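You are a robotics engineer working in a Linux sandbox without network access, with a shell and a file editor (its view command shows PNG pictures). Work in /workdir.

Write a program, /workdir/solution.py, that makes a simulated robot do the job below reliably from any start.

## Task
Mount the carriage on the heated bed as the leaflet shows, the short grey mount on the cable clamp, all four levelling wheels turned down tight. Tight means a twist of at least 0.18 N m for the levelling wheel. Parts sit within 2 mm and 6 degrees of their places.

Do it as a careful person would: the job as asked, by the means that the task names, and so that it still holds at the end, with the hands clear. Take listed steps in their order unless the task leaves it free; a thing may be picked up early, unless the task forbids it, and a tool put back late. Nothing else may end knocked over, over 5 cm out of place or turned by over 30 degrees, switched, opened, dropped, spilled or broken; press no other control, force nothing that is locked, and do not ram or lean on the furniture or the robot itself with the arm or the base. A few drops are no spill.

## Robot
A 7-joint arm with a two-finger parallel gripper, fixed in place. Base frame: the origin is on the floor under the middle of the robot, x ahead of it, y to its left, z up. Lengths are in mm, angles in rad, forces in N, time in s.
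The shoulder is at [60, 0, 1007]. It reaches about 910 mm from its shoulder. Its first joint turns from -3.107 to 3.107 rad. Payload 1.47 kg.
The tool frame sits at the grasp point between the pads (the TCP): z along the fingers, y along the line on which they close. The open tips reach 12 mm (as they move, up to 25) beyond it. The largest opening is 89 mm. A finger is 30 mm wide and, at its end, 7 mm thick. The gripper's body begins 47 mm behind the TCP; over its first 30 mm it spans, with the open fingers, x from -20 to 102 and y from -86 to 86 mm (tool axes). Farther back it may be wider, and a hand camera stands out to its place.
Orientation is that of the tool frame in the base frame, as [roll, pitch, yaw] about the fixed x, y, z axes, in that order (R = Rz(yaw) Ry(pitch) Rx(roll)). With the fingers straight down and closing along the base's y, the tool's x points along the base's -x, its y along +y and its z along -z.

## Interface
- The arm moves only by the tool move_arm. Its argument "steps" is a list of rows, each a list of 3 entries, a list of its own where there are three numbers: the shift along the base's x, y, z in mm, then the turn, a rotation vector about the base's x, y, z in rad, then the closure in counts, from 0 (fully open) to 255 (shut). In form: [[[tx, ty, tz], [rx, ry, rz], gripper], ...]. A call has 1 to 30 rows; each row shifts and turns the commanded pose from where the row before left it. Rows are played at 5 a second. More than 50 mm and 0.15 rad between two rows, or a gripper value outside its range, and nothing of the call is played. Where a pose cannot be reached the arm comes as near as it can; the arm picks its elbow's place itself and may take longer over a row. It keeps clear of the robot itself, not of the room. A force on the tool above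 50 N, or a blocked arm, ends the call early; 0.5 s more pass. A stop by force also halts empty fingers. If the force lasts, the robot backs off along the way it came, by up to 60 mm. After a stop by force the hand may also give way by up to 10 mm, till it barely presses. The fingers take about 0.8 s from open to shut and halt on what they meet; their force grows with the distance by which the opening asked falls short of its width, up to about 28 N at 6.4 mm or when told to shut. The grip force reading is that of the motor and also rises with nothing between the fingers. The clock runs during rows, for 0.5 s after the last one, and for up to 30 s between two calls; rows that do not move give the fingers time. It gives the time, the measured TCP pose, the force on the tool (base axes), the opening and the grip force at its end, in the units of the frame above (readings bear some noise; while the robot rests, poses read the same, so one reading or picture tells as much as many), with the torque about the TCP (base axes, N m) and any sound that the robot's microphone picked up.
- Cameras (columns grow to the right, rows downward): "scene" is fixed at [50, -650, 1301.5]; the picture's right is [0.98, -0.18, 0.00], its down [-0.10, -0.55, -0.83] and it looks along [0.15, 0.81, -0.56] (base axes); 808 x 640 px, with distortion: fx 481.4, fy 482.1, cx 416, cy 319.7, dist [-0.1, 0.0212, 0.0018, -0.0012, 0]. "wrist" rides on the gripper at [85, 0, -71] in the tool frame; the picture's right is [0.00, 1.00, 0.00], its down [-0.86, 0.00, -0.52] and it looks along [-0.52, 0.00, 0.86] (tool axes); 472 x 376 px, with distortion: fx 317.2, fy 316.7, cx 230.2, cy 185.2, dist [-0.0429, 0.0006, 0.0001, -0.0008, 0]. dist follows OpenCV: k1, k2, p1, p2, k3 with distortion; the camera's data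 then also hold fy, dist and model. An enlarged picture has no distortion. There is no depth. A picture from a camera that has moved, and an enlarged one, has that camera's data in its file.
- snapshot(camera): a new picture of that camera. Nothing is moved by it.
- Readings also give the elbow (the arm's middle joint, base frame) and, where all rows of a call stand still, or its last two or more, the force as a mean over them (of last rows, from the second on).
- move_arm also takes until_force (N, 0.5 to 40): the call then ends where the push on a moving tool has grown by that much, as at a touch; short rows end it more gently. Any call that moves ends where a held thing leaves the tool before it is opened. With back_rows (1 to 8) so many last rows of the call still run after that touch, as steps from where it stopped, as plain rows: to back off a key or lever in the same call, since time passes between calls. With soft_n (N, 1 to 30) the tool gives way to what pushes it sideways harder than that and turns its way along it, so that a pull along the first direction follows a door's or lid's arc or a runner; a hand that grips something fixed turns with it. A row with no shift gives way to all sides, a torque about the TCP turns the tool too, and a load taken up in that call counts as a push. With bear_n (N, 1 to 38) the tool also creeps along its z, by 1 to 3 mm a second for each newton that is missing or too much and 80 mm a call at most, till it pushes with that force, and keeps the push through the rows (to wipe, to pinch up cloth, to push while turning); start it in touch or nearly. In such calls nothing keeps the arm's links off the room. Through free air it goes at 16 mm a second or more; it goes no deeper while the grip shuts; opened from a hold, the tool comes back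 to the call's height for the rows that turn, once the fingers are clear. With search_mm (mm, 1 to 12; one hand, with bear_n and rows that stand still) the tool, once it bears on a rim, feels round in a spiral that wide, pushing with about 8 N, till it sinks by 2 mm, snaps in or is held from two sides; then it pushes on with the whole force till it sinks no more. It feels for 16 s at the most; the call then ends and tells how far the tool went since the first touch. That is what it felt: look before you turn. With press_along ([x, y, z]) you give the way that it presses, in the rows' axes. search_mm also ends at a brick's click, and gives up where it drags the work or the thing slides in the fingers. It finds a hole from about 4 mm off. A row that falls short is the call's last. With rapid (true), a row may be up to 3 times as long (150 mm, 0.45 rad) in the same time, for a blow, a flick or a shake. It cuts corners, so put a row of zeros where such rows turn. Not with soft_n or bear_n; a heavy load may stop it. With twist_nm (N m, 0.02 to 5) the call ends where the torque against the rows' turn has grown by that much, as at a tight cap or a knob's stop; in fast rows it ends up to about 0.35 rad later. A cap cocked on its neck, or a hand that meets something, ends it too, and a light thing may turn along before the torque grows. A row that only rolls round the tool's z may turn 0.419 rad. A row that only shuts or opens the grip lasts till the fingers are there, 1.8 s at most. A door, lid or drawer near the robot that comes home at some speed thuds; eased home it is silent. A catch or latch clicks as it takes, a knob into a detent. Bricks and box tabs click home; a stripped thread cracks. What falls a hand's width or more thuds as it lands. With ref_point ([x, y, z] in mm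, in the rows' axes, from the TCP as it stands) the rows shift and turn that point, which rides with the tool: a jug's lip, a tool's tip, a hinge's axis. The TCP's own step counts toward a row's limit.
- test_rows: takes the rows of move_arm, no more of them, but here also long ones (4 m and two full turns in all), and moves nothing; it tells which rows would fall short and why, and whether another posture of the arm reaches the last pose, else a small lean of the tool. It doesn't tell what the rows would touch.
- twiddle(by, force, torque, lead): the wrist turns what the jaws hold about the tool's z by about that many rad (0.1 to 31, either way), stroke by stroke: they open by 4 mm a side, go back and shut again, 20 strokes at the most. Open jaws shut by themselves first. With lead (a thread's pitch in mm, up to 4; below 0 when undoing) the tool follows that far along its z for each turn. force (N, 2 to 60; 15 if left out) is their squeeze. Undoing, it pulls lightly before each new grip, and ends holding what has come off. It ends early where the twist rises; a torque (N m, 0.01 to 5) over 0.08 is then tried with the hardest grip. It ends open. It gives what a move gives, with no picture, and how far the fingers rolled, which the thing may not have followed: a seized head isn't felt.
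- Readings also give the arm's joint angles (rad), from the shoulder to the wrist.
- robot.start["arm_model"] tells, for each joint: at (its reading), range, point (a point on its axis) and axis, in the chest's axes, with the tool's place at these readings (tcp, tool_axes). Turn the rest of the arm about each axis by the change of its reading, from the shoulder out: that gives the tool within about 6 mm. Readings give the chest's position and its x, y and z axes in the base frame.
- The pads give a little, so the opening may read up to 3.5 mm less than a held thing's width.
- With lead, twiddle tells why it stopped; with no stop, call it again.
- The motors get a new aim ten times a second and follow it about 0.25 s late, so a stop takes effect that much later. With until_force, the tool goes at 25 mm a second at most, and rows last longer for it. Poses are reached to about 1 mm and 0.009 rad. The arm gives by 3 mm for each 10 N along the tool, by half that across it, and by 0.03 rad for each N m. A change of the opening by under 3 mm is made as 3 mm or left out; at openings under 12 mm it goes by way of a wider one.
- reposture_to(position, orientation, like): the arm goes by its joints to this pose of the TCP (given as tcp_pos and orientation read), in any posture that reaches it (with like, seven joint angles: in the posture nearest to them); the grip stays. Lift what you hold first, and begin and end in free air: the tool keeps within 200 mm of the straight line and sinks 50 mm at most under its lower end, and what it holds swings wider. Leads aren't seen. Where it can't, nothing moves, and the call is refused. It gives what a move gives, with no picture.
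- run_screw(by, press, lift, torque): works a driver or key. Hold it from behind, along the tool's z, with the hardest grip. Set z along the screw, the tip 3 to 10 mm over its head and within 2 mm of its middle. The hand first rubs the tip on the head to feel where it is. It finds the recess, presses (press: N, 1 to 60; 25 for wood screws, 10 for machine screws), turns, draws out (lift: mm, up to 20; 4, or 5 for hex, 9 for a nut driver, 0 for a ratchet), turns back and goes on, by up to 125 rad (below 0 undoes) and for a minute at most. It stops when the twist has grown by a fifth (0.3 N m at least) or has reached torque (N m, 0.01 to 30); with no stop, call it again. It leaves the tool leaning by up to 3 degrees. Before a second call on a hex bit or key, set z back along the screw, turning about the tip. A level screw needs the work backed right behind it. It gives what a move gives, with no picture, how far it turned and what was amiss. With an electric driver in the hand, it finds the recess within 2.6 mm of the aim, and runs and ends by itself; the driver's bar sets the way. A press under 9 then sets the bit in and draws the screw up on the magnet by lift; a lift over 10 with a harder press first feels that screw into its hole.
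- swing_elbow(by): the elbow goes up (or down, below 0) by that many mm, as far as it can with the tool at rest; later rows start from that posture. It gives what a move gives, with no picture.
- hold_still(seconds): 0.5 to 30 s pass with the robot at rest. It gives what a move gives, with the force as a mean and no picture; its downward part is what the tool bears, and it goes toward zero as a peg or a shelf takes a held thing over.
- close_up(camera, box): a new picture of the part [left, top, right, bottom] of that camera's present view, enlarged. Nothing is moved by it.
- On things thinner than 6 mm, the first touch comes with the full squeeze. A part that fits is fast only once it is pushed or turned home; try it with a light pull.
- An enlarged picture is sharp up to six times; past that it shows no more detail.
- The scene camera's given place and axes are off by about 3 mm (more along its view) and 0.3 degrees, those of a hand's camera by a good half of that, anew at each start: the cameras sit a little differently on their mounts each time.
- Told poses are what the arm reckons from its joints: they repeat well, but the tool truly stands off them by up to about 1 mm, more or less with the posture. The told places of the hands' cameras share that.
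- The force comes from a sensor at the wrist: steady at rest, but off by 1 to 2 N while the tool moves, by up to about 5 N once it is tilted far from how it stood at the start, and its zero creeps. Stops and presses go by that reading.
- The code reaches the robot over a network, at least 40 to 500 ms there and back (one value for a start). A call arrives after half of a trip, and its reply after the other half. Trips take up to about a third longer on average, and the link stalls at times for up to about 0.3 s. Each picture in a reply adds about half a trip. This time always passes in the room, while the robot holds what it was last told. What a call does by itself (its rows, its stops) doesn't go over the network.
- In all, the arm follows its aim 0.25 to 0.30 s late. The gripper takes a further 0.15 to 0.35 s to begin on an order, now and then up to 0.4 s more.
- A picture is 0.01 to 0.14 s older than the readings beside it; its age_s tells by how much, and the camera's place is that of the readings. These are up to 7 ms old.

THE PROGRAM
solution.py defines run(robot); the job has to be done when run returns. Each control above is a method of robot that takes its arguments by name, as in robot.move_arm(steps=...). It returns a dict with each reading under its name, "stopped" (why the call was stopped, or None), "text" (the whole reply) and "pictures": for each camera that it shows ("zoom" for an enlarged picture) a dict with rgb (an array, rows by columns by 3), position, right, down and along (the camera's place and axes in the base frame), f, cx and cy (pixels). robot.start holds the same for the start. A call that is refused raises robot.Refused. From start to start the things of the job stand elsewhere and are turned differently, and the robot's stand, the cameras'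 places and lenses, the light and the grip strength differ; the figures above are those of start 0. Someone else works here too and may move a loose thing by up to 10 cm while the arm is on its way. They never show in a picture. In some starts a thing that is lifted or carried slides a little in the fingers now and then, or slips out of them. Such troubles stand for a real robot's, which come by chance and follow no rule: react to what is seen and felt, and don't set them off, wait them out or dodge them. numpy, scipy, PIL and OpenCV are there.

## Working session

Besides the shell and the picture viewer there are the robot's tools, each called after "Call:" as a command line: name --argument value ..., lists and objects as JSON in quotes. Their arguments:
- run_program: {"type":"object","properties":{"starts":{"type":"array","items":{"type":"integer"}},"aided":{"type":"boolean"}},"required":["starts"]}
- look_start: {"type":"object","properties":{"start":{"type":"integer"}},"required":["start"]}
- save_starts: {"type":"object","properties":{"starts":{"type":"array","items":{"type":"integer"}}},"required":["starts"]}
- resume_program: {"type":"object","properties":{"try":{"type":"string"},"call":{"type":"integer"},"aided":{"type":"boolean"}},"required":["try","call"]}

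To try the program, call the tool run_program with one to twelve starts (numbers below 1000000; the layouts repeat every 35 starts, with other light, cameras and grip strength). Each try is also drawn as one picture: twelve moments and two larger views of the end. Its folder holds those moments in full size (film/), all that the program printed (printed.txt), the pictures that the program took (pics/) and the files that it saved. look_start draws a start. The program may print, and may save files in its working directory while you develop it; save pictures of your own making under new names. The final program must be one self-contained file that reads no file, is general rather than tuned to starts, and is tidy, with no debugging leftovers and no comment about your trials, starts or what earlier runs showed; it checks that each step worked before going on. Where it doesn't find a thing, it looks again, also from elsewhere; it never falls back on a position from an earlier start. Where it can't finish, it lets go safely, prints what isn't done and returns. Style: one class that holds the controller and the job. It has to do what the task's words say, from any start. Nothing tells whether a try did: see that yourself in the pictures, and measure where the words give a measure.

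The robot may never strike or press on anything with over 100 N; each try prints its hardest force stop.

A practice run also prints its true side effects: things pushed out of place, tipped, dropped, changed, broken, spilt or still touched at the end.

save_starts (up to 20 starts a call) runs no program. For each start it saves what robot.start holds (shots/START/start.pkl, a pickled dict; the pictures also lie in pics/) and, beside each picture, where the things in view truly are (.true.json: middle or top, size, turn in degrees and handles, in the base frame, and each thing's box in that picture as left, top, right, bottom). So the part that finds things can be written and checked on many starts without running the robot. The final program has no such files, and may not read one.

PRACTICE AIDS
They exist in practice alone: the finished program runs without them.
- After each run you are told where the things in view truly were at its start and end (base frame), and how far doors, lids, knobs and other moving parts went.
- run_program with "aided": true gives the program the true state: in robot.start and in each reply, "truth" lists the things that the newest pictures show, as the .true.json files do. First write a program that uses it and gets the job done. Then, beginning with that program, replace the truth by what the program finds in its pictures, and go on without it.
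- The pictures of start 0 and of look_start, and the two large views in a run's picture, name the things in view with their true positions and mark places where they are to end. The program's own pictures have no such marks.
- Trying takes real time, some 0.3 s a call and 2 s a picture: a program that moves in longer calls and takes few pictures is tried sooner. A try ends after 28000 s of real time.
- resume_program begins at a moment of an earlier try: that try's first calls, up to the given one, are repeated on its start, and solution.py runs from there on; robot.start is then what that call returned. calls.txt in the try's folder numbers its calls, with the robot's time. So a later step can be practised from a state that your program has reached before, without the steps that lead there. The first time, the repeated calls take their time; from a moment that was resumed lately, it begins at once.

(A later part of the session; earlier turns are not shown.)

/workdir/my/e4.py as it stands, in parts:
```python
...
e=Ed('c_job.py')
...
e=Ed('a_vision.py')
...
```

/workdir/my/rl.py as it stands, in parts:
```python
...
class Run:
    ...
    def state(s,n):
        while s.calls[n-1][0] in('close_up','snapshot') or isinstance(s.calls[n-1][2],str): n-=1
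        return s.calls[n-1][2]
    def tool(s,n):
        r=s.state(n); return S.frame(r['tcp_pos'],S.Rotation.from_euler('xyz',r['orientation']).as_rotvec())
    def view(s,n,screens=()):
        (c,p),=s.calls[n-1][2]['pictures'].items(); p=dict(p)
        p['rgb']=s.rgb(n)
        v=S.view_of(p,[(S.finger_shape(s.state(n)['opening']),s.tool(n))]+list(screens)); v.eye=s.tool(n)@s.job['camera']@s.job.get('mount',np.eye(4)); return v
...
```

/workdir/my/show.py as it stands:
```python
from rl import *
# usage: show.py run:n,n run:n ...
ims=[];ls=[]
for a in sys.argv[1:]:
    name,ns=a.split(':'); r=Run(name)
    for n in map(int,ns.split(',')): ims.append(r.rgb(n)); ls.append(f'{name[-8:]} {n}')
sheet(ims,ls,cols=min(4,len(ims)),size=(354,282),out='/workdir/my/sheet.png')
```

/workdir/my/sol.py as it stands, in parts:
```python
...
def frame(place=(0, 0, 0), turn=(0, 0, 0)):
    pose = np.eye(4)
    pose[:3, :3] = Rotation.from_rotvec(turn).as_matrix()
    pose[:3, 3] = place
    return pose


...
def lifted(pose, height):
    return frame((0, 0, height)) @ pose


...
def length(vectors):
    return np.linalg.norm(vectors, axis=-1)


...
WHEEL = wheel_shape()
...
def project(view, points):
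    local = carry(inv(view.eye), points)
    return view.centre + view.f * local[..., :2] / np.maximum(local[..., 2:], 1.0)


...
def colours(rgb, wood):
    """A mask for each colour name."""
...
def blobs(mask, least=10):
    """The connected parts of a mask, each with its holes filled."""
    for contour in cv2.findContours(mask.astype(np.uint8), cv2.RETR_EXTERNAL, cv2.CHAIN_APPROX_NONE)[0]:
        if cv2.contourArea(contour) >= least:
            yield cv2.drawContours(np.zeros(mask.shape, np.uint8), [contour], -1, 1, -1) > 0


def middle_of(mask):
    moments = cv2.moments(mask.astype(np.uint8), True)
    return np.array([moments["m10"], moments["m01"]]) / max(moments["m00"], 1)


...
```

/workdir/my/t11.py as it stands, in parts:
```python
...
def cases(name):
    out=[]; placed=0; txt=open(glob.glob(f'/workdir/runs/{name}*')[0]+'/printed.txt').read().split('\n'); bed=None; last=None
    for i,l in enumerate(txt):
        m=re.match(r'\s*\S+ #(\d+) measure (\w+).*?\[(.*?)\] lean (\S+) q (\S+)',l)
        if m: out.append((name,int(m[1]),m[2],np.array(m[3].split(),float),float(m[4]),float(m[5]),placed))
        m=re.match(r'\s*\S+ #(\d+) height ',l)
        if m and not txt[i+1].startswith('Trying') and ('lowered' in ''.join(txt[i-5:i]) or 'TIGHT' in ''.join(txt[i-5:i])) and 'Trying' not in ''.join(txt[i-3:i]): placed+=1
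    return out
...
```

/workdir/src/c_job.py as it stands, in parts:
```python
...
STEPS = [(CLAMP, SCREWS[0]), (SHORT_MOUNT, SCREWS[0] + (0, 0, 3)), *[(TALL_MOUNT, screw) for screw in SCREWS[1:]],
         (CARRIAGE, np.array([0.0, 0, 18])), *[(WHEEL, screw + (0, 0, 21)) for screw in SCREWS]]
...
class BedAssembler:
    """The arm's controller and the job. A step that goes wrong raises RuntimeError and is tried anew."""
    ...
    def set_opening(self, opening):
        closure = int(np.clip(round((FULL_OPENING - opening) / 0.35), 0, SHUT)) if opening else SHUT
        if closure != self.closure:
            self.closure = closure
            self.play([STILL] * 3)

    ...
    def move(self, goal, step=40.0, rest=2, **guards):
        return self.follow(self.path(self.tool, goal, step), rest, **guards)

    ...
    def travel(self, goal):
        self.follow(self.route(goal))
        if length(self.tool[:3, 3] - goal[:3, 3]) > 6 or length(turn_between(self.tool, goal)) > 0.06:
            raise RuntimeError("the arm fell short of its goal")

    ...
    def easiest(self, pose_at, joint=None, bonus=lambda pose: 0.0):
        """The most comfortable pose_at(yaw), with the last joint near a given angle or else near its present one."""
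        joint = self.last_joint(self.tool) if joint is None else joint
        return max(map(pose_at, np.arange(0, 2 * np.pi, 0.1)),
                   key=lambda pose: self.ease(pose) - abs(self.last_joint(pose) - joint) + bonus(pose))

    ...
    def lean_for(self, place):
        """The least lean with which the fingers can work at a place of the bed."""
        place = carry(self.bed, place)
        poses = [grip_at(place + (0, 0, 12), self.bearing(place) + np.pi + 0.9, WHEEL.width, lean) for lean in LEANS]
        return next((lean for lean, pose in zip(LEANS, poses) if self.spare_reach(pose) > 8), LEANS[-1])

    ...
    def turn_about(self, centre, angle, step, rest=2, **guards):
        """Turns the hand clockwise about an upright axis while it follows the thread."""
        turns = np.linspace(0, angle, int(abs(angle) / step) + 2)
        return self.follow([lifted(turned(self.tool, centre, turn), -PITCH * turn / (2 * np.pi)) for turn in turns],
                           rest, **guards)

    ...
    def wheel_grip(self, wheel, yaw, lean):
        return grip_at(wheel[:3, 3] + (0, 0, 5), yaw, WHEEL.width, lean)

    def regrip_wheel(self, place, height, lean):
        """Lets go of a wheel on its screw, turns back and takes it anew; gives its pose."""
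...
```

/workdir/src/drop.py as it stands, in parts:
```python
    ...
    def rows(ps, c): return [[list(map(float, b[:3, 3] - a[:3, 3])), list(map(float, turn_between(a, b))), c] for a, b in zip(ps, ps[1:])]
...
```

Call:
run_program --starts '[19,12,14,15]'

```text
start 19: the program ran to its end; ended at 1788 s after 915 calls; force stops 0; side effects: bed wheel1 on the floor; picture: runs/021_start19/film.png
truly, at the start (base frame, mm): cable clamp middle [418.0, 216.0, 746.0], turned 80.0 degrees; short bed mount middle [361.0, 464.0, 747.0], turned 171.0 degrees; tall bed mount middle [478.0, 233.0, 749.0], turned -26.0 degrees; tall bed mount middle [550.0, 456.0, 749.0], turned -32.0 degrees; tall bed mount middle [285.0, 373.0, 749.0], turned 169.0 degrees; bed carriage middle [733.0, 154.0, 751.0], turned -138.0 degrees; levelling wheel middle [464.0, 442.0, 746.0], turned 73.0 degrees; levelling wheel middle [407.0, 314.0, 746.0], turned 32.0 degrees; levelling wheel middle [611.0, 588.0, 746.0], turned -45.0 degrees; levelling wheel middle [359.0, 373.0, 746.0], turned 58.0 degrees; heated bed middle [587.0, 304.0, 766.0], turned -45.0 degrees
truly, at the end (base frame, mm): cable clamp middle [593.0, 377.0, 760.0], turned -47.0 degrees; short bed mount middle [581.0, 391.0, 764.0], turned 163.0 degrees; tall bed mount middle [594.0, 218.0, 763.0], turned -29.0 degrees; tall bed mount middle [501.0, 317.0, 763.0], turned -122.0 degrees; tall bed mount middle [673.0, 291.0, 763.0], turned 138.0 degrees; bed carriage middle [587.0, 304.0, 783.0], turned 133.0 degrees; levelling wheel middle [501.0, 317.0, 781.0], turned 92.0 degrees; levelling wheel middle [580.0, 391.0, 781.0], turned 117.0 degrees; levelling wheel middle [594.0, 217.0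, 781.0], turned 89.0 degrees; heated bed middle [587.0, 304.0, 766.0], turned -47.0 degrees
1.1, 0.9] True
1566.1 #804 thread 2.48 depth 3.66 [-0.6, -0.8, 2.7] [0.14, -0.01, 0.01]
1572.1 #807 wheel [ 0.15 -0.01  4.66] 0.0 0.87 [-0.12  0.64  0.59  1.75 -0.44  0.89 -2.14]
1584.7 #812 wheel [-0.6  -0.17  3.96] 0.0 0.87 [-0.11  0.64  0.59  1.75 -0.44  0.89 -2.13]
1600.1 #819 wheel [-0.29  0.16  3.24] 0.0 0.86 [-0.12  0.64  0.59  1.75 -0.43  0.89 -2.14]
1616.7 #827 wheel [0.11 0.02 2.89] 0.0 0.89 [-0.12  0.63  0.58  1.76 -0.44  0.87 -2.13]
1630.7 #832 wheel [-0.09  0.22  2.02] 0.0 0.87 [-0.12  0.63  0.59  1.76 -0.43  0.88 -2.14]
1643.7 #837 wheel [-0.26 -0.28  1.46] 0.0 0.87 [-0.11  0.64  0.58  1.76 -0.44  0.88 -2.13]
1656.1 #842 wheel [0.06 0.43 0.67] 0.0 0.86 [-0.11  0.63  0.58  1.77 -0.44  0.87 -2.13]
   # 845 move_arm ['stopped in row 10: the torque grew by the amount asked; the commanded pose is now the measured one']
1682.6 #858 not yet tight [0.05 0.09 0.06 0.05 0.11 0.16 0.19 0.18 0.18 0.14 0.14 0.1  0.28]
1688.5 #861 wheel [-0.26 -0.31  0.48] 0.0 0.87 [-0.12  0.64  0.59  1.76 -0.45  0.87 -2.19]
   # 863 move_arm ['stopped in row 2: the torque grew by the amount asked; the commanded pose is now the measured one']
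1715.6 #878 TIGHT [0.05 0.09 0.06 0.05 0.11 0.16 0.19 0.18 0.18 0.14 0.14 0.1  0.28 0.2  0.2  0.2  0.18 0.11 0.23 0.25 0.2  0.1  0.17 0.2  0.17 0.13 0.09 0.27]
1719.7 #881 track [ 0.25  0.08 -0.  ] -47.25 0.99
1719.7 #882 height levelling wheel [0.11 0.3  1.1 ] [ 0.   -0.    0.19] 0.9 1.0
1725.6 #886 measure levelling wheel [467.86  34.37 740.33] lean 0.0 q 0.27 flat 0.27 share 1.0 score 0.64
1753.7 #896 survey [(0.83, 'carri', 793, -107), (0.63, 'carri', 936, 37), (-0.22, 'short', 531, 261), (-0.46, 'short', 791, -139), (-0.58, 'short', 528, 272), (-0.58, 'short', 527, 274), (-0.64, 'short', 544, 256), (-0.69, 'short', 815, 19), (-0.72, 'short', 564, 211)]
1766.6 #904 survey [(0.29, 'tall ', 261, 446), (0.05, 'short', 561, 212), (0.04, 'short', 488, 293), (-0.05, 'carri', 894, 13), (-0.06, 'carri', 817, -83), (-0.15, 'short', 530, 269), (-0.43, 'short', 528, 273), (-0.48, 'short', 571, 201), (-0.51, 'short', 495, 282), (-0.56, 'short', 559, 237), (-0.67, 'short', 494, 286), (-0.83, 'short', 891, 25)]
1781.3 #912 survey [(0.98, 'short', 269, 465), (0.93, 'carri', 802, -17), (0.73, 'carri', 866, 57), (0.51, 'carri', 782, -52), (0.23, 'short', 530, 264), (-0.1, 'short', 850, 62), (-0.11, 'short', 564, 207), (-0.49, 'short', 495, 281), (-0.57, 'short', 527, 275)]
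Stopped: no loose levelling wheel was found. Not mounted: levelling wheel.

start 12: the program ran to its end; ended at 1624 s after 885 calls; force stops 0; side effects: none; picture: runs/021_start12/film.png
truly, at the start (base frame, mm): cable clamp middle [369.0, 219.0, 746.0], turned 21.0 degrees; short bed mount middle [458.0, 366.0, 747.0], turned 50.0 degrees; tall bed mount middle [671.0, 374.0, 749.0], turned -20.0 degrees; tall bed mount middle [453.0, 446.0, 749.0], turned 9.0 degrees; tall bed mount middle [602.0, 535.0, 749.0], turned -129.0 degrees; bed carriage middle [622.0, 28.0, 751.0], turned 60.0 degrees; levelling wheel middle [272.0, 359.0, 746.0], turned -76.0 degrees; levelling wheel middle [485.0, 97.0, 746.0], turned -2.0 degrees; levelling wheel middle [397.0, 434.0, 746.0], turned -36.0 degrees; levelling wheel middle [493.0, 529.0, 746.0], turned -48.0 degrees; heated bed middle [552.0, 269.0, 766.0], turned -45.0 degrees
truly, at the end (base frame, mm): cable clamp middle [557.0, 341.0, 760.0], turned -48.0 degrees; tall bed mount middle [638.0, 255.0, 763.0], turned -21.0 degrees; tall bed mount middle [558.0, 183.0, 763.0], turned 109.0 degrees; tall bed mount middle [465.0, 282.0, 763.0], turned 178.0 degrees; bed carriage middle [552.0, 269.0, 783.0], turned 133.0 degrees; levelling wheel middle [637.0, 256.0, 781.0], turned -132.0 degrees; levelling wheel middle [558.0, 182.0, 781.0], turned -53.0 degrees; levelling wheel middle [545.0, 355.0, 781.0], turned -11.0 degrees; levelling wheel middle [466.0, 282.0, 781.0], turned -23.0 degrees; heated bed middle [552.0, 269.0, 766.0], turned -47.0 degrees
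06 0.11 0.04 0.16 0.18 0.23 0.22 0.27 0.17 0.13]
1437.5 #785 wheel [-0.09  0.07  0.62] 0.0 0.89 [-0.18  0.49  0.57  1.98 -0.37  0.78 -2.21]
   # 787 move_arm ['stopped in row 2: the torque grew by the amount asked; the commanded pose is now the measured one']
1447.1 #792 TIGHT [0.03 0.04 0.08 0.06 0.11 0.04 0.16 0.18 0.23 0.22 0.27 0.17 0.13 0.2  0.11 0.08 0.14 0.26]
1450.1 #795 track [0.34 0.13 0.  ] -47.18 0.98
1450.1 #796 height levelling wheel [-0.44 -0.17  1.32] [ 0.   -0.    0.21] 0.84 1.0
1456.2 #800 measure levelling wheel [271.23 358.88 740.78] lean 0.0 q 0.77 flat 0.77 share 1.0 score 0.66
1462.4 #803 again [0.07 0.23 0.12] 0.75 headroom 290.94 lean 0.0 38.0 cost 0.0 room 20.0 20.0
1468.2 #807 gripped 38.0 short 0.06
1468.2 #808 in hand [ 0.12 -0.09 27.52] 0.87
1470.7 #809 DROP levelling wheel [317.39 345.88 809.28] bed frame [-215.28 -120.     54.59]
Trying again: practice drop
1484.8 #819 measure levelling wheel [284.15 357.32 740.78] lean 0.0 q 0.77 flat 0.77 share 0.99 score 0.62
1490.9 #822 again [ 0.31 -0.26  0.12] 0.74 headroom 283.61 lean 0.0 38.0 cost 0.0 room 20.0 20.0
1495.4 #825 gripped 38.0 short 0.16
1495.4 #826 in hand [ 0.39 -0.1  27.42] 0.87
1500.4 #828 grasp 38.0 moved 0.02 0.88
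1500.4 #829 track [0.11 0.24 0.  ] -47.42 0.99
1500.4 #829 screw [-0.06 -0.07  0.  ] 0.87
1502.8 #830 settled [-0.12 -0.19 10.39]
1504.7 #831 lowered [-0.13 -0.2   5.29] [-0.2, -0.4, 0.9] True
1514.8 #834 thread 2.49 depth 3.71 [-5.1, -0.3, 3.1] [-0.02, -0.06, 0.04]
1520.8 #837 wheel [-0.37  0.08  4.83] 0.0 0.86 [ 0.26  0.73  0.21  1.47 -0.17  0.95 -2.42]
1535.2 #843 wheel [-0.1   0.21  4.32] 0.0 0.84 [ 0.28  0.73  0.18  1.47 -0.15  0.96 -2.33]
1548.5 #848 wheel [-0.11 -0.29  3.6 ] 0.0 0.87 [ 0.28  0.73  0.18  1.47 -0.15  0.95 -2.33]
1561.5 #853 wheel [-0.06  0.07  3.15] 0.0 0.85 [ 0.28  0.73  0.18  1.47 -0.14  0.96 -2.34]
1573.7 #858 wheel [-0.26  0.03  2.61] 0.0 0.85 [ 0.27  0.73  0.19  1.47 -0.16  0.95 -2.33]
1587.2 #863 wheel [ 0.22 -0.17  1.92] 0.0 0.86 [ 0.29  0.73  0.17  1.48 -0.14  0.95 -2.33]
1598.7 #868 wheel [-0.02 -0.03  1.23] 0.0 0.84 [ 0.3   0.73  0.16  1.48 -0.13  0.95 -2.35]
   # 870 move_arm ['stopped in row 12: the torque grew by the amount asked; the commanded pose is now the measured one']
1614.5 #878 TIGHT [0.12 0.16 0.25 0.26 0.25 0.18 0.02 0.26]
1617.5 #881 track [ 0.14 -0.2  -0.  ] -47.28 0.99
1617.5 #882 height levelling wheel [ 0.82 -0.65  1.73] [ 0.   -0.    0.09] 0.83 1.0
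The carriage is mounted and all four wheels are tight.

start 14: the program ran to its end; ended at 1612 s after 859 calls; force stops 0; side effects: none; picture: runs/021_start14/film.png
truly, at the start (base frame, mm): cable clamp middle [522.0, 116.0, 746.0], turned 163.0 degrees; short bed mount middle [348.0, 340.0, 747.0], turned -61.0 degrees; tall bed mount middle [409.0, 541.0, 749.0], turned -165.0 degrees; tall bed mount middle [272.0, 328.0, 749.0], turned -133.0 degrees; tall bed mount middle [489.0, 577.0, 749.0], turned -50.0 degrees; bed carriage middle [695.0, 193.0, 751.0], turned 40.0 degrees; levelling wheel middle [382.0, 203.0, 746.0], turned -125.0 degrees; levelling wheel middle [328.0, 463.0, 746.0], turned 66.0 degrees; levelling wheel middle [476.0, 491.0, 746.0], turned 138.0 degrees; levelling wheel middle [384.0, 401.0, 746.0], turned -111.0 degrees; stepper driver middle [111.0, 658.0, 757.0], turned -45.0 degrees; memory stick middle [149.0, 694.0, 763.0], turned -45.0 degrees; stepper driver middle [87.0, 682.0, 757.0], turned -45.0 degrees; relay middle [123.0, 720.0, 760.0], turned -45.0 degrees; stepper driver middle [63.0, 706.0, 757.0], turned -45.0 degrees; blue fuse middle [100.0, 743.0, 755.0], turned -45.0 degrees
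truly, at the end (base frame, mm): cable clamp middle [522.0, 376.0, 760.0], turned -47.0 degrees; short bed mount middle [510.0, 390.0, 764.0], turned -47.0 degrees; tall bed mount middle [430.0, 317.0, 763.0], turned 176.0 degrees; tall bed mount middle [602.0, 291.0, 763.0], turned 165.0 degrees; bed carriage middle [516.0, 304.0, 783.0], turned 133.0 degrees; levelling wheel middle [523.0, 217.0, 781.0], turned 42.0 degrees; levelling wheel middle [510.0, 391.0, 781.0], turned 105.0 degrees; levelling wheel middle [602.0, 291.0, 781.0], turned 51.0 degrees; levelling wheel middle [430.0, 317.0, 781.0], turned -155.0 degrees; heated bed middle [516.0, 304.0, 766.0], turned -47.0 degrees
ling wheel [ 0.29 -0.78  1.37] [-0.   -0.    0.31] 0.82 1.0
1402.3 #759 measure levelling wheel [476.05 491.25 740.59] lean 0.0 q 0.83 flat 0.83 share 1.0 score 0.64
1409.1 #762 again [-0.5  -0.41  0.1 ] 0.78 headroom 81.12 lean 0.0 38.0 cost 0.0 room 20.0 20.0
1416.3 #767 gripped 38.0 short -0.13
1416.3 #768 in hand [-0.44 -0.04 27.18] 0.87
1425.0 #770 DROP levelling wheel [589.02 310.2  812.22] bed frame [45.76 57.23 57.73]
Trying again: practice drop
1431.5 #775 track [-0.43 -0.21  0.  ] -46.38 0.87
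1431.5 #776 height levelling wheel [ 0.25 -0.48 -0.2 ] [-0.   -0.    0.02] 0.2 0.03
1436.2 #780 measure levelling wheel [580.25 321.82 777.41] lean 0.02 q 0.78 flat 0.75 share 1.0 score 0.64
1452.5 #783 again [ 1.64  0.44 -1.03] 0.89 headroom 105.51 lean 0.0 38.0 cost 0.0 room 5.14 5.14
1457.7 #786 gripped 38.0 short 0.31
1457.7 #787 in hand [-0.8  -0.36 28.33] 0.9
1457.7 #787 free place [647.76 201.3  768.93] 36.92 30.0
1474.7 #795 measure levelling wheel [646.86 201.48 740.63] lean 0.0 q 0.91 flat 0.91 share 1.0 score 0.65
1481.0 #798 again [-0.03  0.1   0.16] 0.87 headroom 112.4 lean 0.0 38.0 cost 0.0 room 8.91 8.91
1486.0 #801 gripped 38.0 short -0.12
1486.0 #802 in hand [ 0.28 -0.05 26.87] 0.88
1491.9 #804 grasp 38.0 moved 0.04 0.88
1491.9 #805 track [ 0.33 -0.29  0.  ] -46.28 1.0
1491.9 #805 screw [0.37 0.05 0.  ] 0.73
1495.7 #807 settled [ 0.3   0.33 11.95]
1497.7 #808 lowered [-0.11  0.1   5.05] [-1.5, 0.4, -0.8] True
1508.0 #811 thread 2.44 depth 3.45 [-3.0, -0.2, 2.5] [-0.07, -0.21, 0.05]
1514.2 #814 wheel [0.01 0.25 4.69] 0.0 0.87 [ 0.03  0.77  0.61  1.55 -0.5   0.98 -2.17]
1526.2 #819 wheel [-0.3   0.14  4.16] 0.0 0.84 [ 0.03  0.76  0.6   1.56 -0.49  0.97 -2.17]
1539.9 #824 wheel [-0.05  0.04  3.45] 0.0 0.85 [ 0.03  0.76  0.61  1.55 -0.49  0.98 -2.17]
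1552.3 #829 wheel [0.07 0.23 3.05] 0.0 0.84 [ 0.03  0.77  0.61  1.54 -0.49  0.99 -2.17]
1564.3 #834 wheel [-0.21 -0.06  2.12] 0.0 0.85 [ 0.03  0.76  0.6   1.56 -0.5   0.97 -2.17]
1576.1 #839 wheel [ 0.03 -0.18  1.39] 0.0 0.86 [ 0.03  0.76  0.61  1.56 -0.5   0.97 -2.16]
1589.9 #845 wheel [0.04 0.35 0.99] 0.0 0.84 [ 0.03  0.77  0.61  1.55 -0.5   0.98 -2.17]
   # 848 move_arm ['stopped in row 13: the torque grew by the amount asked; the commanded pose is now the measured one']
1601.9 #852 TIGHT [0.18 0.24 0.33 0.27]
1605.2 #855 track [ 0.3  -1.42 -0.  ] -46.87 0.97
1605.2 #856 height levelling wheel [ 0.56 -0.29  1.18] [ 0.   -0.    0.14] 0.84 1.0
The carriage is mounted and all four wheels are tight.

start 15: the program ran to its end; ended at 998 s after 572 calls; force stops 0; side effects: none; picture: runs/021_start15/film.png
truly, at the start (base frame, mm): cable clamp middle [327.0, 371.0, 746.0], turned 72.0 degrees; short bed mount middle [620.0, 341.0, 747.0], turned -76.0 degrees; tall bed mount middle [369.0, 553.0, 749.0], turned -50.0 degrees; tall bed mount middle [312.0, 204.0, 749.0], turned 90.0 degrees; tall bed mount middle [190.0, 420.0, 749.0], turned 97.0 degrees; bed carriage middle [525.0, 84.0, 751.0], turned 61.0 degrees; levelling wheel middle [218.0, 333.0, 746.0], turned 138.0 degrees; levelling wheel middle [294.0, 520.0, 746.0], turned 72.0 degrees; levelling wheel middle [368.0, 146.0, 746.0], turned -27.0 degrees; levelling wheel middle [244.0, 250.0, 746.0], turned 135.0 degrees; heated bed middle [445.0, 304.0, 766.0], turned -45.0 degrees; leaflet middle [693.0, 506.0, 873.0], turned -45.0 degrees
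truly, at the end (base frame, mm): 
evel', 369, 145), (0.92, 'level', 292, 520), (0.92, 'level', 218, 334), (0.92, 'level', 245, 250), (0.81, 'carri', 636, -53), (0.78, 'carri', 538, 102), (0.7, 'carri', 525, 85), (0.49, 'carri', 529, 79), (0.49, 'short', 600, -52), (0.46, 'short', 890, 246), (0.46, 'short', 559, -57), (0.42, 'carri', 916, 133), (0.29, 'short', 844, 196), (0.27, 'short', 503, 165), (0.24, 'short', 728, 74), (0.19, 'carri', 880, 172), (0.08, 'short', 816, 143), (0.07, 'tall ', 292, 519), (0.07, 'short', 394, 266), (0.07, 'carri', 802, -109), (-0.1, 'short', 392, 262), (-0.11, 'tall ', 368, 145), (-0.18, 'tall ', 293, 519), (-0.22, 'tall ', 218, 333), (-0.22, 'short', 717, 61), (-0.34, 'tall ', 244, 249), (-0.46, 'short', 428, 206), (-0.53, 'short', 422, 233), (-0.66, 'short', 646, -2), (-0.8, 'short', 835, -79), (-0.81, 'short', 870, 212)]
 938.7 #543 measure tall mount [287.02 528.82 743.45] lean 0.14 q 0.22 flat 0.19 share 0.99 score 0.49
 944.4 #546 measure tall mount [362.71 135.71 739.92] lean 0.0 q 0.32 flat 0.31 share 0.98 score 0.49
 948.9 #549 measure tall mount [211.79 342.18 739.91] lean 0.0 q 0.3 flat 0.3 share 0.98 score 0.49
 948.9 #550 measure tall mount [238.83 240.71 739.91] lean 0.0 q 0.32 flat 0.32 share 0.97 score 0.5
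 948.9 #551 measure tall mount [162.06 243.93 744.83] lean 0.35 q 0.2 flat 0.16 share 1.0 score 0.53
 959.0 #554 measure tall mount [235.47 243.67 751.49] lean 1.86 q 0.42 flat 0.34 share 0.9 score 0.47
 959.0 #555 measure tall mount [362.66 151.85 751.48] lean 1.9 q 0.51 flat 0.42 share 0.9 score 0.63
 965.7 #558 measure tall mount [255.13 249.54 739.92] lean 0.0 q 0.35 flat 0.33 share 0.98 score 0.5
 965.7 #559 measure tall mount [174.3  217.34 751.91] lean 1.74 q 0.27 flat 0.2 share 0.97 score 0.65
 965.7 #560 measure tall mount [206.53 342.64 764.79] lean 1.86 q 0.37 flat 0.26 share 0.98 score 0.58
 978.7 #563 measure tall mount [217.22 322.12 739.92] lean 0.0 q 0.29 flat 0.29 share 0.97 score 0.49
 978.7 #564 measure tall mount [232.55 261.51 744.51] lean 0.64 q 0.57 flat 0.34 share 1.0 score 0.47
 985.6 #567 measure tall mount [251.91 242.12 739.91] lean 0.0 q 0.34 flat 0.34 share 0.98 score 0.49
 985.6 #568 measure tall mount [346.75 159.8  755.69] lean 1.5 q 0.57 flat 0.5 share 0.39 score 0.61
 985.6 #569 measure tall mount [222.62 342.81 739.91] lean 0.0 q 0.36 flat 0.36 share 0.98 score 0.48
Stopped: no loose tall mount was found. Not mounted: tall mount, carriage, levelling wheel, levelling wheel, levelling wheel, levelling wheel.
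```

```bash
cd /workdir; grep -n "DROP\|Trying" runs/021_start19/printed.txt | cut -c1-140| tail -32; echo; grep -n "DROP\|Trying" runs/021_start15/printed.txt | cut -c1-140
```

```text
7:  82.5 #52 DROP cable clamp [562.86 371.95 870.65] lean 1.26
8:Trying again: practice drop
26: 164.1 #98 DROP short mount [425.68 442.12 797.05] bed frame [-212.07  -16.09   42.73]
27:Trying again: practice drop
43: 225.0 #136 DROP tall mount [556.88 397.98 887.27] lean 1.23
45:Trying again: practice drop
70: 341.4 #201 DROP tall mount [553.23 240.17 797.76] bed frame [ 21.36 -69.62  43.44]
71:Trying again: practice drop
92:Trying again: the tall mount is no longer where it was
99:Trying again: the tall mount slipped out of the fingers
109: 505.1 #290 DROP tall mount [623.89 166.84 797.75] bed frame [123.52 -71.26  43.43]
110:Trying again: practice drop
137: 663.0 #369 DROP carriage [679.68 208.71 800.18] bed frame [133.35  -2.03  45.86]
138:Trying again: practice drop
170: 849.2 #452 DROP levelling wheel [522.83 492.34 854.45] lean 1.25
172:Trying again: practice drop
188:Trying again: the levelling wheel slipped out of the fingers
194:Trying again: the levelling wheel slipped out of the fingers
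223:1186.0 #621 DROP levelling wheel [488.54 430.63 904.  ] lean 1.35
225:Trying again: practice drop
265:1478.8 #761 DROP levelling wheel [494.7  277.17 887.43] lean 1.24
267:Trying again: practice drop
272:Trying again: the levelling wheel is no longer where it was

7:  60.8 #49 DROP cable clamp [376.24 372.49 796.05] bed frame [-97.21  -0.16  42.13]
8:Trying again: practice drop
25: 119.6 #91 DROP short mount [573.84 353.36 796.94] bed frame [ 56.39 125.98  43.02]
26:Trying again: practice drop
44: 186.3 #139 DROP tall mount [379.11 362.49 841.28] lean 1.26
45:Trying again: practice drop
61:Trying again: the tall mount is no longer where it was
67: 258.9 #191 DROP tall mount [323.56 159.51 826.15] lean 0.57
69:Trying again: practice drop
158:Trying again: the tall mount is no longer where it was
182:Trying again: the arm fell short of its goal
```

```bash
cd /workdir && sed -n '265,280p' runs/021_start19/printed.txt | cut -c1-200; echo; sed -n '60,78p;150,160p;176,184p' runs/021_start15/printed.txt | cut -c1-200; sed -n '186,196p' runs/021_start19/printed.txt | cut -c1-200
```

```text
1478.8 #761 DROP levelling wheel [494.7  277.17 887.43] lean 1.24
   # 762 move_arm ['heard: thud, thud, thud, thud']
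Trying again: practice drop
1491.2 #767 track [-0.03  0.64 -0.  ] -46.63 0.99
1491.2 #768 height levelling wheel [-1.11  1.8   5.29] [-0.   -0.    0.17] 0.24 0.0
1496.8 #772 measure levelling wheel [367.12 183.83 759.38] lean 1.98 q 0.76 flat 0.28 share 1.0 score 0.57
1512.5 #777 again [-0.08 -0.39  0.34] 0.21 headroom 284.78 lean 1.0 38.0 cost 1.0 room -3.2 12.74
Trying again: the levelling wheel is no longer where it was
1520.7 #783 measure levelling wheel [318.41 152.69 754.25] lean 1.5 q 0.18 flat 0.11 share 0.7 score 0.68
1528.1 #786 measure levelling wheel [358.93 372.85 740.47] lean 0.0 q 0.91 flat 0.91 share 1.0 score 0.65
1534.8 #789 again [0.2  0.26 0.12] 0.86 headroom 223.42 lean 0.0 38.0 cost 0.0 room 20.0 20.0
1540.0 #792 gripped 37.5 short 0.58
1540.0 #793 in hand [-0.02  0.2  27.5 ] 0.88
1545.1 #795 grasp 37.3 moved 2.78 0.68
1545.1 #795 SLID [ 0.5  -0.06  2.76] [0.   0.03 0.05] 0.89
1545.1 #796 track [-0.03 -0.3   0.  ] -46.6 0.99

 233.6 #174 again [0. 0. 0.] 0.0 headroom 344.84 lean 0.0 16.0 cost 0.0 room 20.0 20.0
Trying again: the tall mount is no longer where it was
 239.9 #180 measure tall mount [311.25 150.54 739.96] lean 0.0 q 0.76 flat 0.76 share 0.98 score 0.93
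 247.0 #183 again [-0.18  0.04  0.06] 0.86 headroom 348.09 lean 0.0 16.0 cost 0.0 room 9.95 20.0
 251.8 #186 gripped 14.8 short 0.63
 251.8 #187 in hand [-0.6  -0.06 29.32] 0.77
   # 191 move_arm ["out of reach, approached as far as the arm can: row 6 (row 6: the arm would meet the robot's body; short by 0.0 mm and 0.105 rad)"]
 258.9 #191 DROP tall mount [323.56 159.51 826.15] lean 0.57
   # 192 move_arm ['heard: thud']
Trying again: practice drop
 275.2 #200 track [-0.65  1.15 -0.  ] -44.95 0.99
 275.2 #201 height tall mount [-0.01 -0.32  3.48] [ 0. -0.  0.] 0.16 0.0
 279.5 #205 measure tall mount [245.73 176.03 746.07] lean 1.04 q 0.43 flat 0.12 share 0.99 score 0.66
 279.5 #206 measure tall mount [368.04 158.16 757.1 ] lean 2.48 q 0.25 flat 0.22 share 0.99 score 0.47
 279.5 #207 measure tall mount [241.52 239.44 739.92] lean 0.0 q 0.36 flat 0.35 share 0.97 score 0.51
 291.2 #210 measure tall mount [286.68 528.46 739.91] lean 0.0 q 0.34 flat 0.34 share 0.98 score 0.49
 297.9 #213 measure tall mount [373.21 136.32 739.92] lean 0.0 q 0.33 flat 0.32 share 0.97 score 0.49
 297.9 #214 measure tall mount [236.02 240.95 752.98] lean 1.98 q 0.37 flat 0.36 share 0.94 score 0.56
 297.9 #215 measure tall mount [148.45 261.65 747.94] lean 1.57 q 0.2 flat 0.2 share 1.0 score 0.59
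 628.7 #382 measure tall mount [205.7  342.54 762.14] lean 1.87 q 0.34 flat 0.24 share 0.97 score 0.57
 641.4 #385 measure tall mount [234.15 335.55 747.91] lean 1.57 q 0.32 flat 0.32 share 0.93 score 0.48
 641.4 #386 measure tall mount [190.1  227.41 747.92] lean 1.57 q 0.17 flat 0.17 share 0.58 score 0.45
 641.4 #387 measure tall mount [232.23 250.48 746.32] lean 1.19 q 0.66 flat 0.35 share 1.0 score 0.47
 653.0 #390 measure tall mount [252.12 242.15 739.91] lean 0.0 q 0.35 flat 0.35 share 0.98 score 0.49
 653.0 #391 measure tall mount [348.07 156.24 747.89] lean 1.46 q 0.59 flat 0.53 share 0.41 score 0.61
 653.0 #392 measure tall mount [222.76 342.84 739.91] lean 0.0 q 0.36 flat 0.36 share 0.98 score 0.48
 664.4 #395 again [ 1.05  1.35 -0.87] 0.24 headroom 322.69 lean 1.0 16.0 cost 3.63 room -4.06 20.0
Trying again: the tall mount is no longer where it was
 670.8 #401 measure tall mount [232.89 243.34 746.12] lean 0.84 q 0.25 flat 0.24 share 0.97 score 0.5
 670.8 #402 measure tall mount [190.22 223.71 758.12] lean 1.24 q 0.54 flat 0.19 share 0.97 score 0.65
 743.9 #439 measure tall mount [225.93 341.43 741.7 ] lean 0.17 q 0.27 flat 0.24 share 0.97 score 0.48
 743.9 #440 measure tall mount [191.53 228.46 747.92] lean 1.57 q 0.13 flat 0.13 share 0.74 score 0.47
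 743.9 #441 measure tall mount [253.09 242.8  739.92] lean 0.0 q 0.35 flat 0.35 share 0.98 score 0.47
 753.1 #444 measure tall mount [375.32 137.32 739.91] lean 0.0 q 0.32 flat 0.31 share 0.97 score 0.49
 753.1 #445 measure tall mount [209.34  -4.96 755.48] lean 2.07 q 0.58 flat 0.16 share 0.88 score 0.61
   # 452 move_arm ['out of reach, approached as far as the arm can: row 3 (row 3: joint 1 at its end (1 is at the shoulder); short by 29.0 mm and 0.052 rad)']
Trying again: the arm fell short of its goal
 780.1 #459 track [-0.54 -0.11 -0.  ] -44.85 0.99
 780.1 #460 height tall mount [-0.48  0.85  2.4 ] [ 0.  0. -0.] 0.2 0.0
 958.5 #504 in hand [ 0.15  0.17 26.25] 0.89
   # 505 move_arm ['stopped in row 5: the held thing left the tool; the commanded pose is now the measured one']
Trying again: the levelling wheel slipped out of the fingers
 967.2 #511 measure levelling wheel [395.39 521.56 740.42] lean 0.0 q 0.79 flat 0.79 share 0.99 score 0.62
 973.9 #514 again [0.54 0.18 0.14] 0.79 headroom 142.32 lean 0.0 38.0 cost 0.0 room 20.0 20.0
 980.8 #518 gripped 37.3 short -0.09
 980.8 #519 in hand [ 0.72  0.07 26.77] 0.87
   # 520 move_arm ['stopped in row 5: the held thing left the tool; the commanded pose is now the measured one']
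Trying again: the levelling wheel slipped out of the fingers
 990.1 #526 measure levelling wheel [393.03 513.86 740.43] lean 0.0 q 0.8 flat 0.8 share 1.0 score 0.63
 996.2 #529 again [-0.02 -0.55  0.11] 0.81 headroom 145.98 lean 0.0 38.0 cost 0.0 room 20.0 20.0
```

```bash
cd /workdir/my && python3 show.py 021_start15:204,206,389,391,566,568,386,387
```

```text
(no output)
```

View /workdir/my/sheet.png

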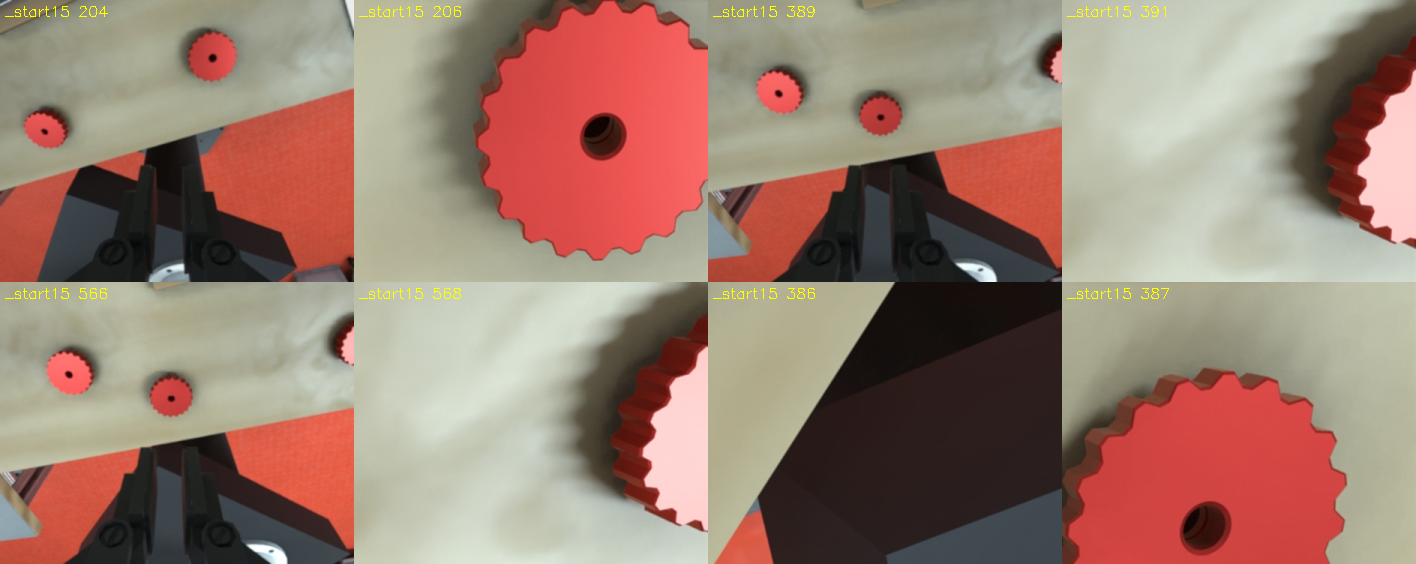

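```bash
cd /workdir/my && cat > t19.py <<'E'
from rl import *
from t11 import cases,T
from multiprocessing import Pool
import os
def one(name):
    r=Run(name); out={}
    for c in cases(name):
        name,n,kind,xyz,lean,q,placed=c
        if kind not in('tall','levelling') or q<0.76: continue
        w=n
        while r.calls[w-1][0]!='snapshot': w-=1
        v=r.view(n); m=S.colours(v.rgb,r.job['wood']); mask=m['red']|m['orange']
        px=S.project(v,xyz+(0,0,5)); bl=[b for b in S.blobs(mask,200)]
        if not bl: continue
        b=min(bl,key=lambda b:S.length(S.middle_of(b)-px))&mask
        out.setdefault(kind,[]).append((m['orange']&b).sum()/b.sum())
    return name,{k:(round(min(v),2),round(max(v),2)) for k,v in out.items()}
with Pool(2) as p:
    for l in p.imap(one,[d.split('/')[-1] for d in sorted(glob.glob('/workdir/runs/0[12]*')) if d.split('/')[-1]>'015']): print(l[0],{k:tuple(map(float,v)) for k,v in l[1].items()})
E
python3 t19.py; cat > ../src/test.py <<'E'


_withdraw = BedAssembler.withdraw
def _twithdraw(self):
    def truth(place):
        t = self.robot.snapshot(camera='wrist')['truth']
        t = t['things'] if isinstance(t, dict) else t
        w = min((e for e in t if 'wheel' in e['name']), key=lambda e: length(np.array(e['centre']) - place))
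        c = [e['yaw'] for e in t if 'heated' in e['name']]
        return w['yaw'], c, w['centre'][2]
    for thing, place in STEPS[6:]:
        lean = self.lean_for(place)
        self.set_opening(WHEEL.width + 9)
        above = self.bed @ frame(place + (0, 0, 15))
        self.travel(self.easiest(lambda yaw: self.wheel_grip(above, yaw, lean)))
        wheel = self.regrip_wheel(place, 0.5, lean); centre = self.tool[:3, 3]; rows = [(0, truth(centre))]
        for k in range(14):
            self.turn_about(centre, 0.025, 0.06, 2); rows.append((self.state['ft_torque'][2], truth(centre)))
            if rows[-1][0] > 0.2: break
        print('CHECK', rows)
        self.set_opening(WHEEL.width + 9); self.move(lifted(self.tool, 35))
    _withdraw(self)
BedAssembler.withdraw = _twithdraw
E
cd .. && sh my/build.sh src/dev.py src/test.py
```

```text
015_start1 {'tall': (0.98, 0.99), 'levelling': (0.12, 0.14)}
015_start11 {'tall': (0.98, 0.99), 'levelling': (0.12, 0.14)}
015_start13 {'tall': (1.0, 1.0), 'levelling': (0.0, 0.13)}
015_start20 {'tall': (0.99, 1.0), 'levelling': (0.04, 0.14)}
015_start5 {'tall': (0.93, 1.0), 'levelling': (0.05, 0.14)}
015_start8 {'tall': (0.96, 0.98), 'levelling': (0.11, 0.13)}
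016_start0 {}
016_start2 {'tall': (0.98, 1.0), 'levelling': (0.0, 0.13)}
016_start3 {'tall': (0.98, 1.0)}
016_start4 {'tall': (0.98, 1.0), 'levelling': (0.0, 0.13)}
017_start10 {'tall': (0.96, 1.0)}
017_start6 {'tall': (0.99, 1.0), 'levelling': (0.06, 0.12)}
017_start9 {'tall': (0.96, 1.0)}
018_start12 {'tall': (0.95, 0.99), 'levelling': (0.1, 0.13)}
018_start14 {'tall': (1.0, 1.0), 'levelling': (0.09, 0.14)}
018_start15 {'tall': (0.99, 1.0), 'levelling': (0.08, 0.13)}
018_start16 {'tall': (0.97, 1.0), 'levelling': (0.11, 0.18)}
018_start18 {'tall': (0.98, 0.99), 'levelling': (0.12, 0.14)}
018_start19 {'tall': (1.0, 1.0), 'levelling': (0.04, 0.04)}
018_start21 {'tall': (0.98, 1.0), 'levelling': (0.11, 0.13)}
018_start22 {'tall': (0.93, 0.99), 'levelling': (0.11, 0.15)}
019_start19 {'levelling': (0.04, 0.13), 'tall': (0.98, 0.99)}
019_start8 {'levelling': (0.09, 0.13), 'tall': (1.0, 1.0)}
020_start10 {'tall': (0.96, 1.0), 'levelling': (0.0, 0.54)}
020_start19 {'tall': (1.0, 1.0)}
020_start8 {'tall': (0.96, 1.0), 'levelling': (0.0, 0.54)}
020_start9 {'tall': (0.95, 1.0), 'levelling': (0.1, 0.11)}
021_start12 {'tall': (0.96, 1.0), 'levelling': (0.07, 0.54)}
021_start14 {'tall': (0.96, 1.0), 'levelling': (0.01, 0.12)}
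021_start15 {'tall': (0.97, 1.0)}
021_start19 {'tall': (0.98, 1.0), 'levelling': (0.03, 0.46)}
```

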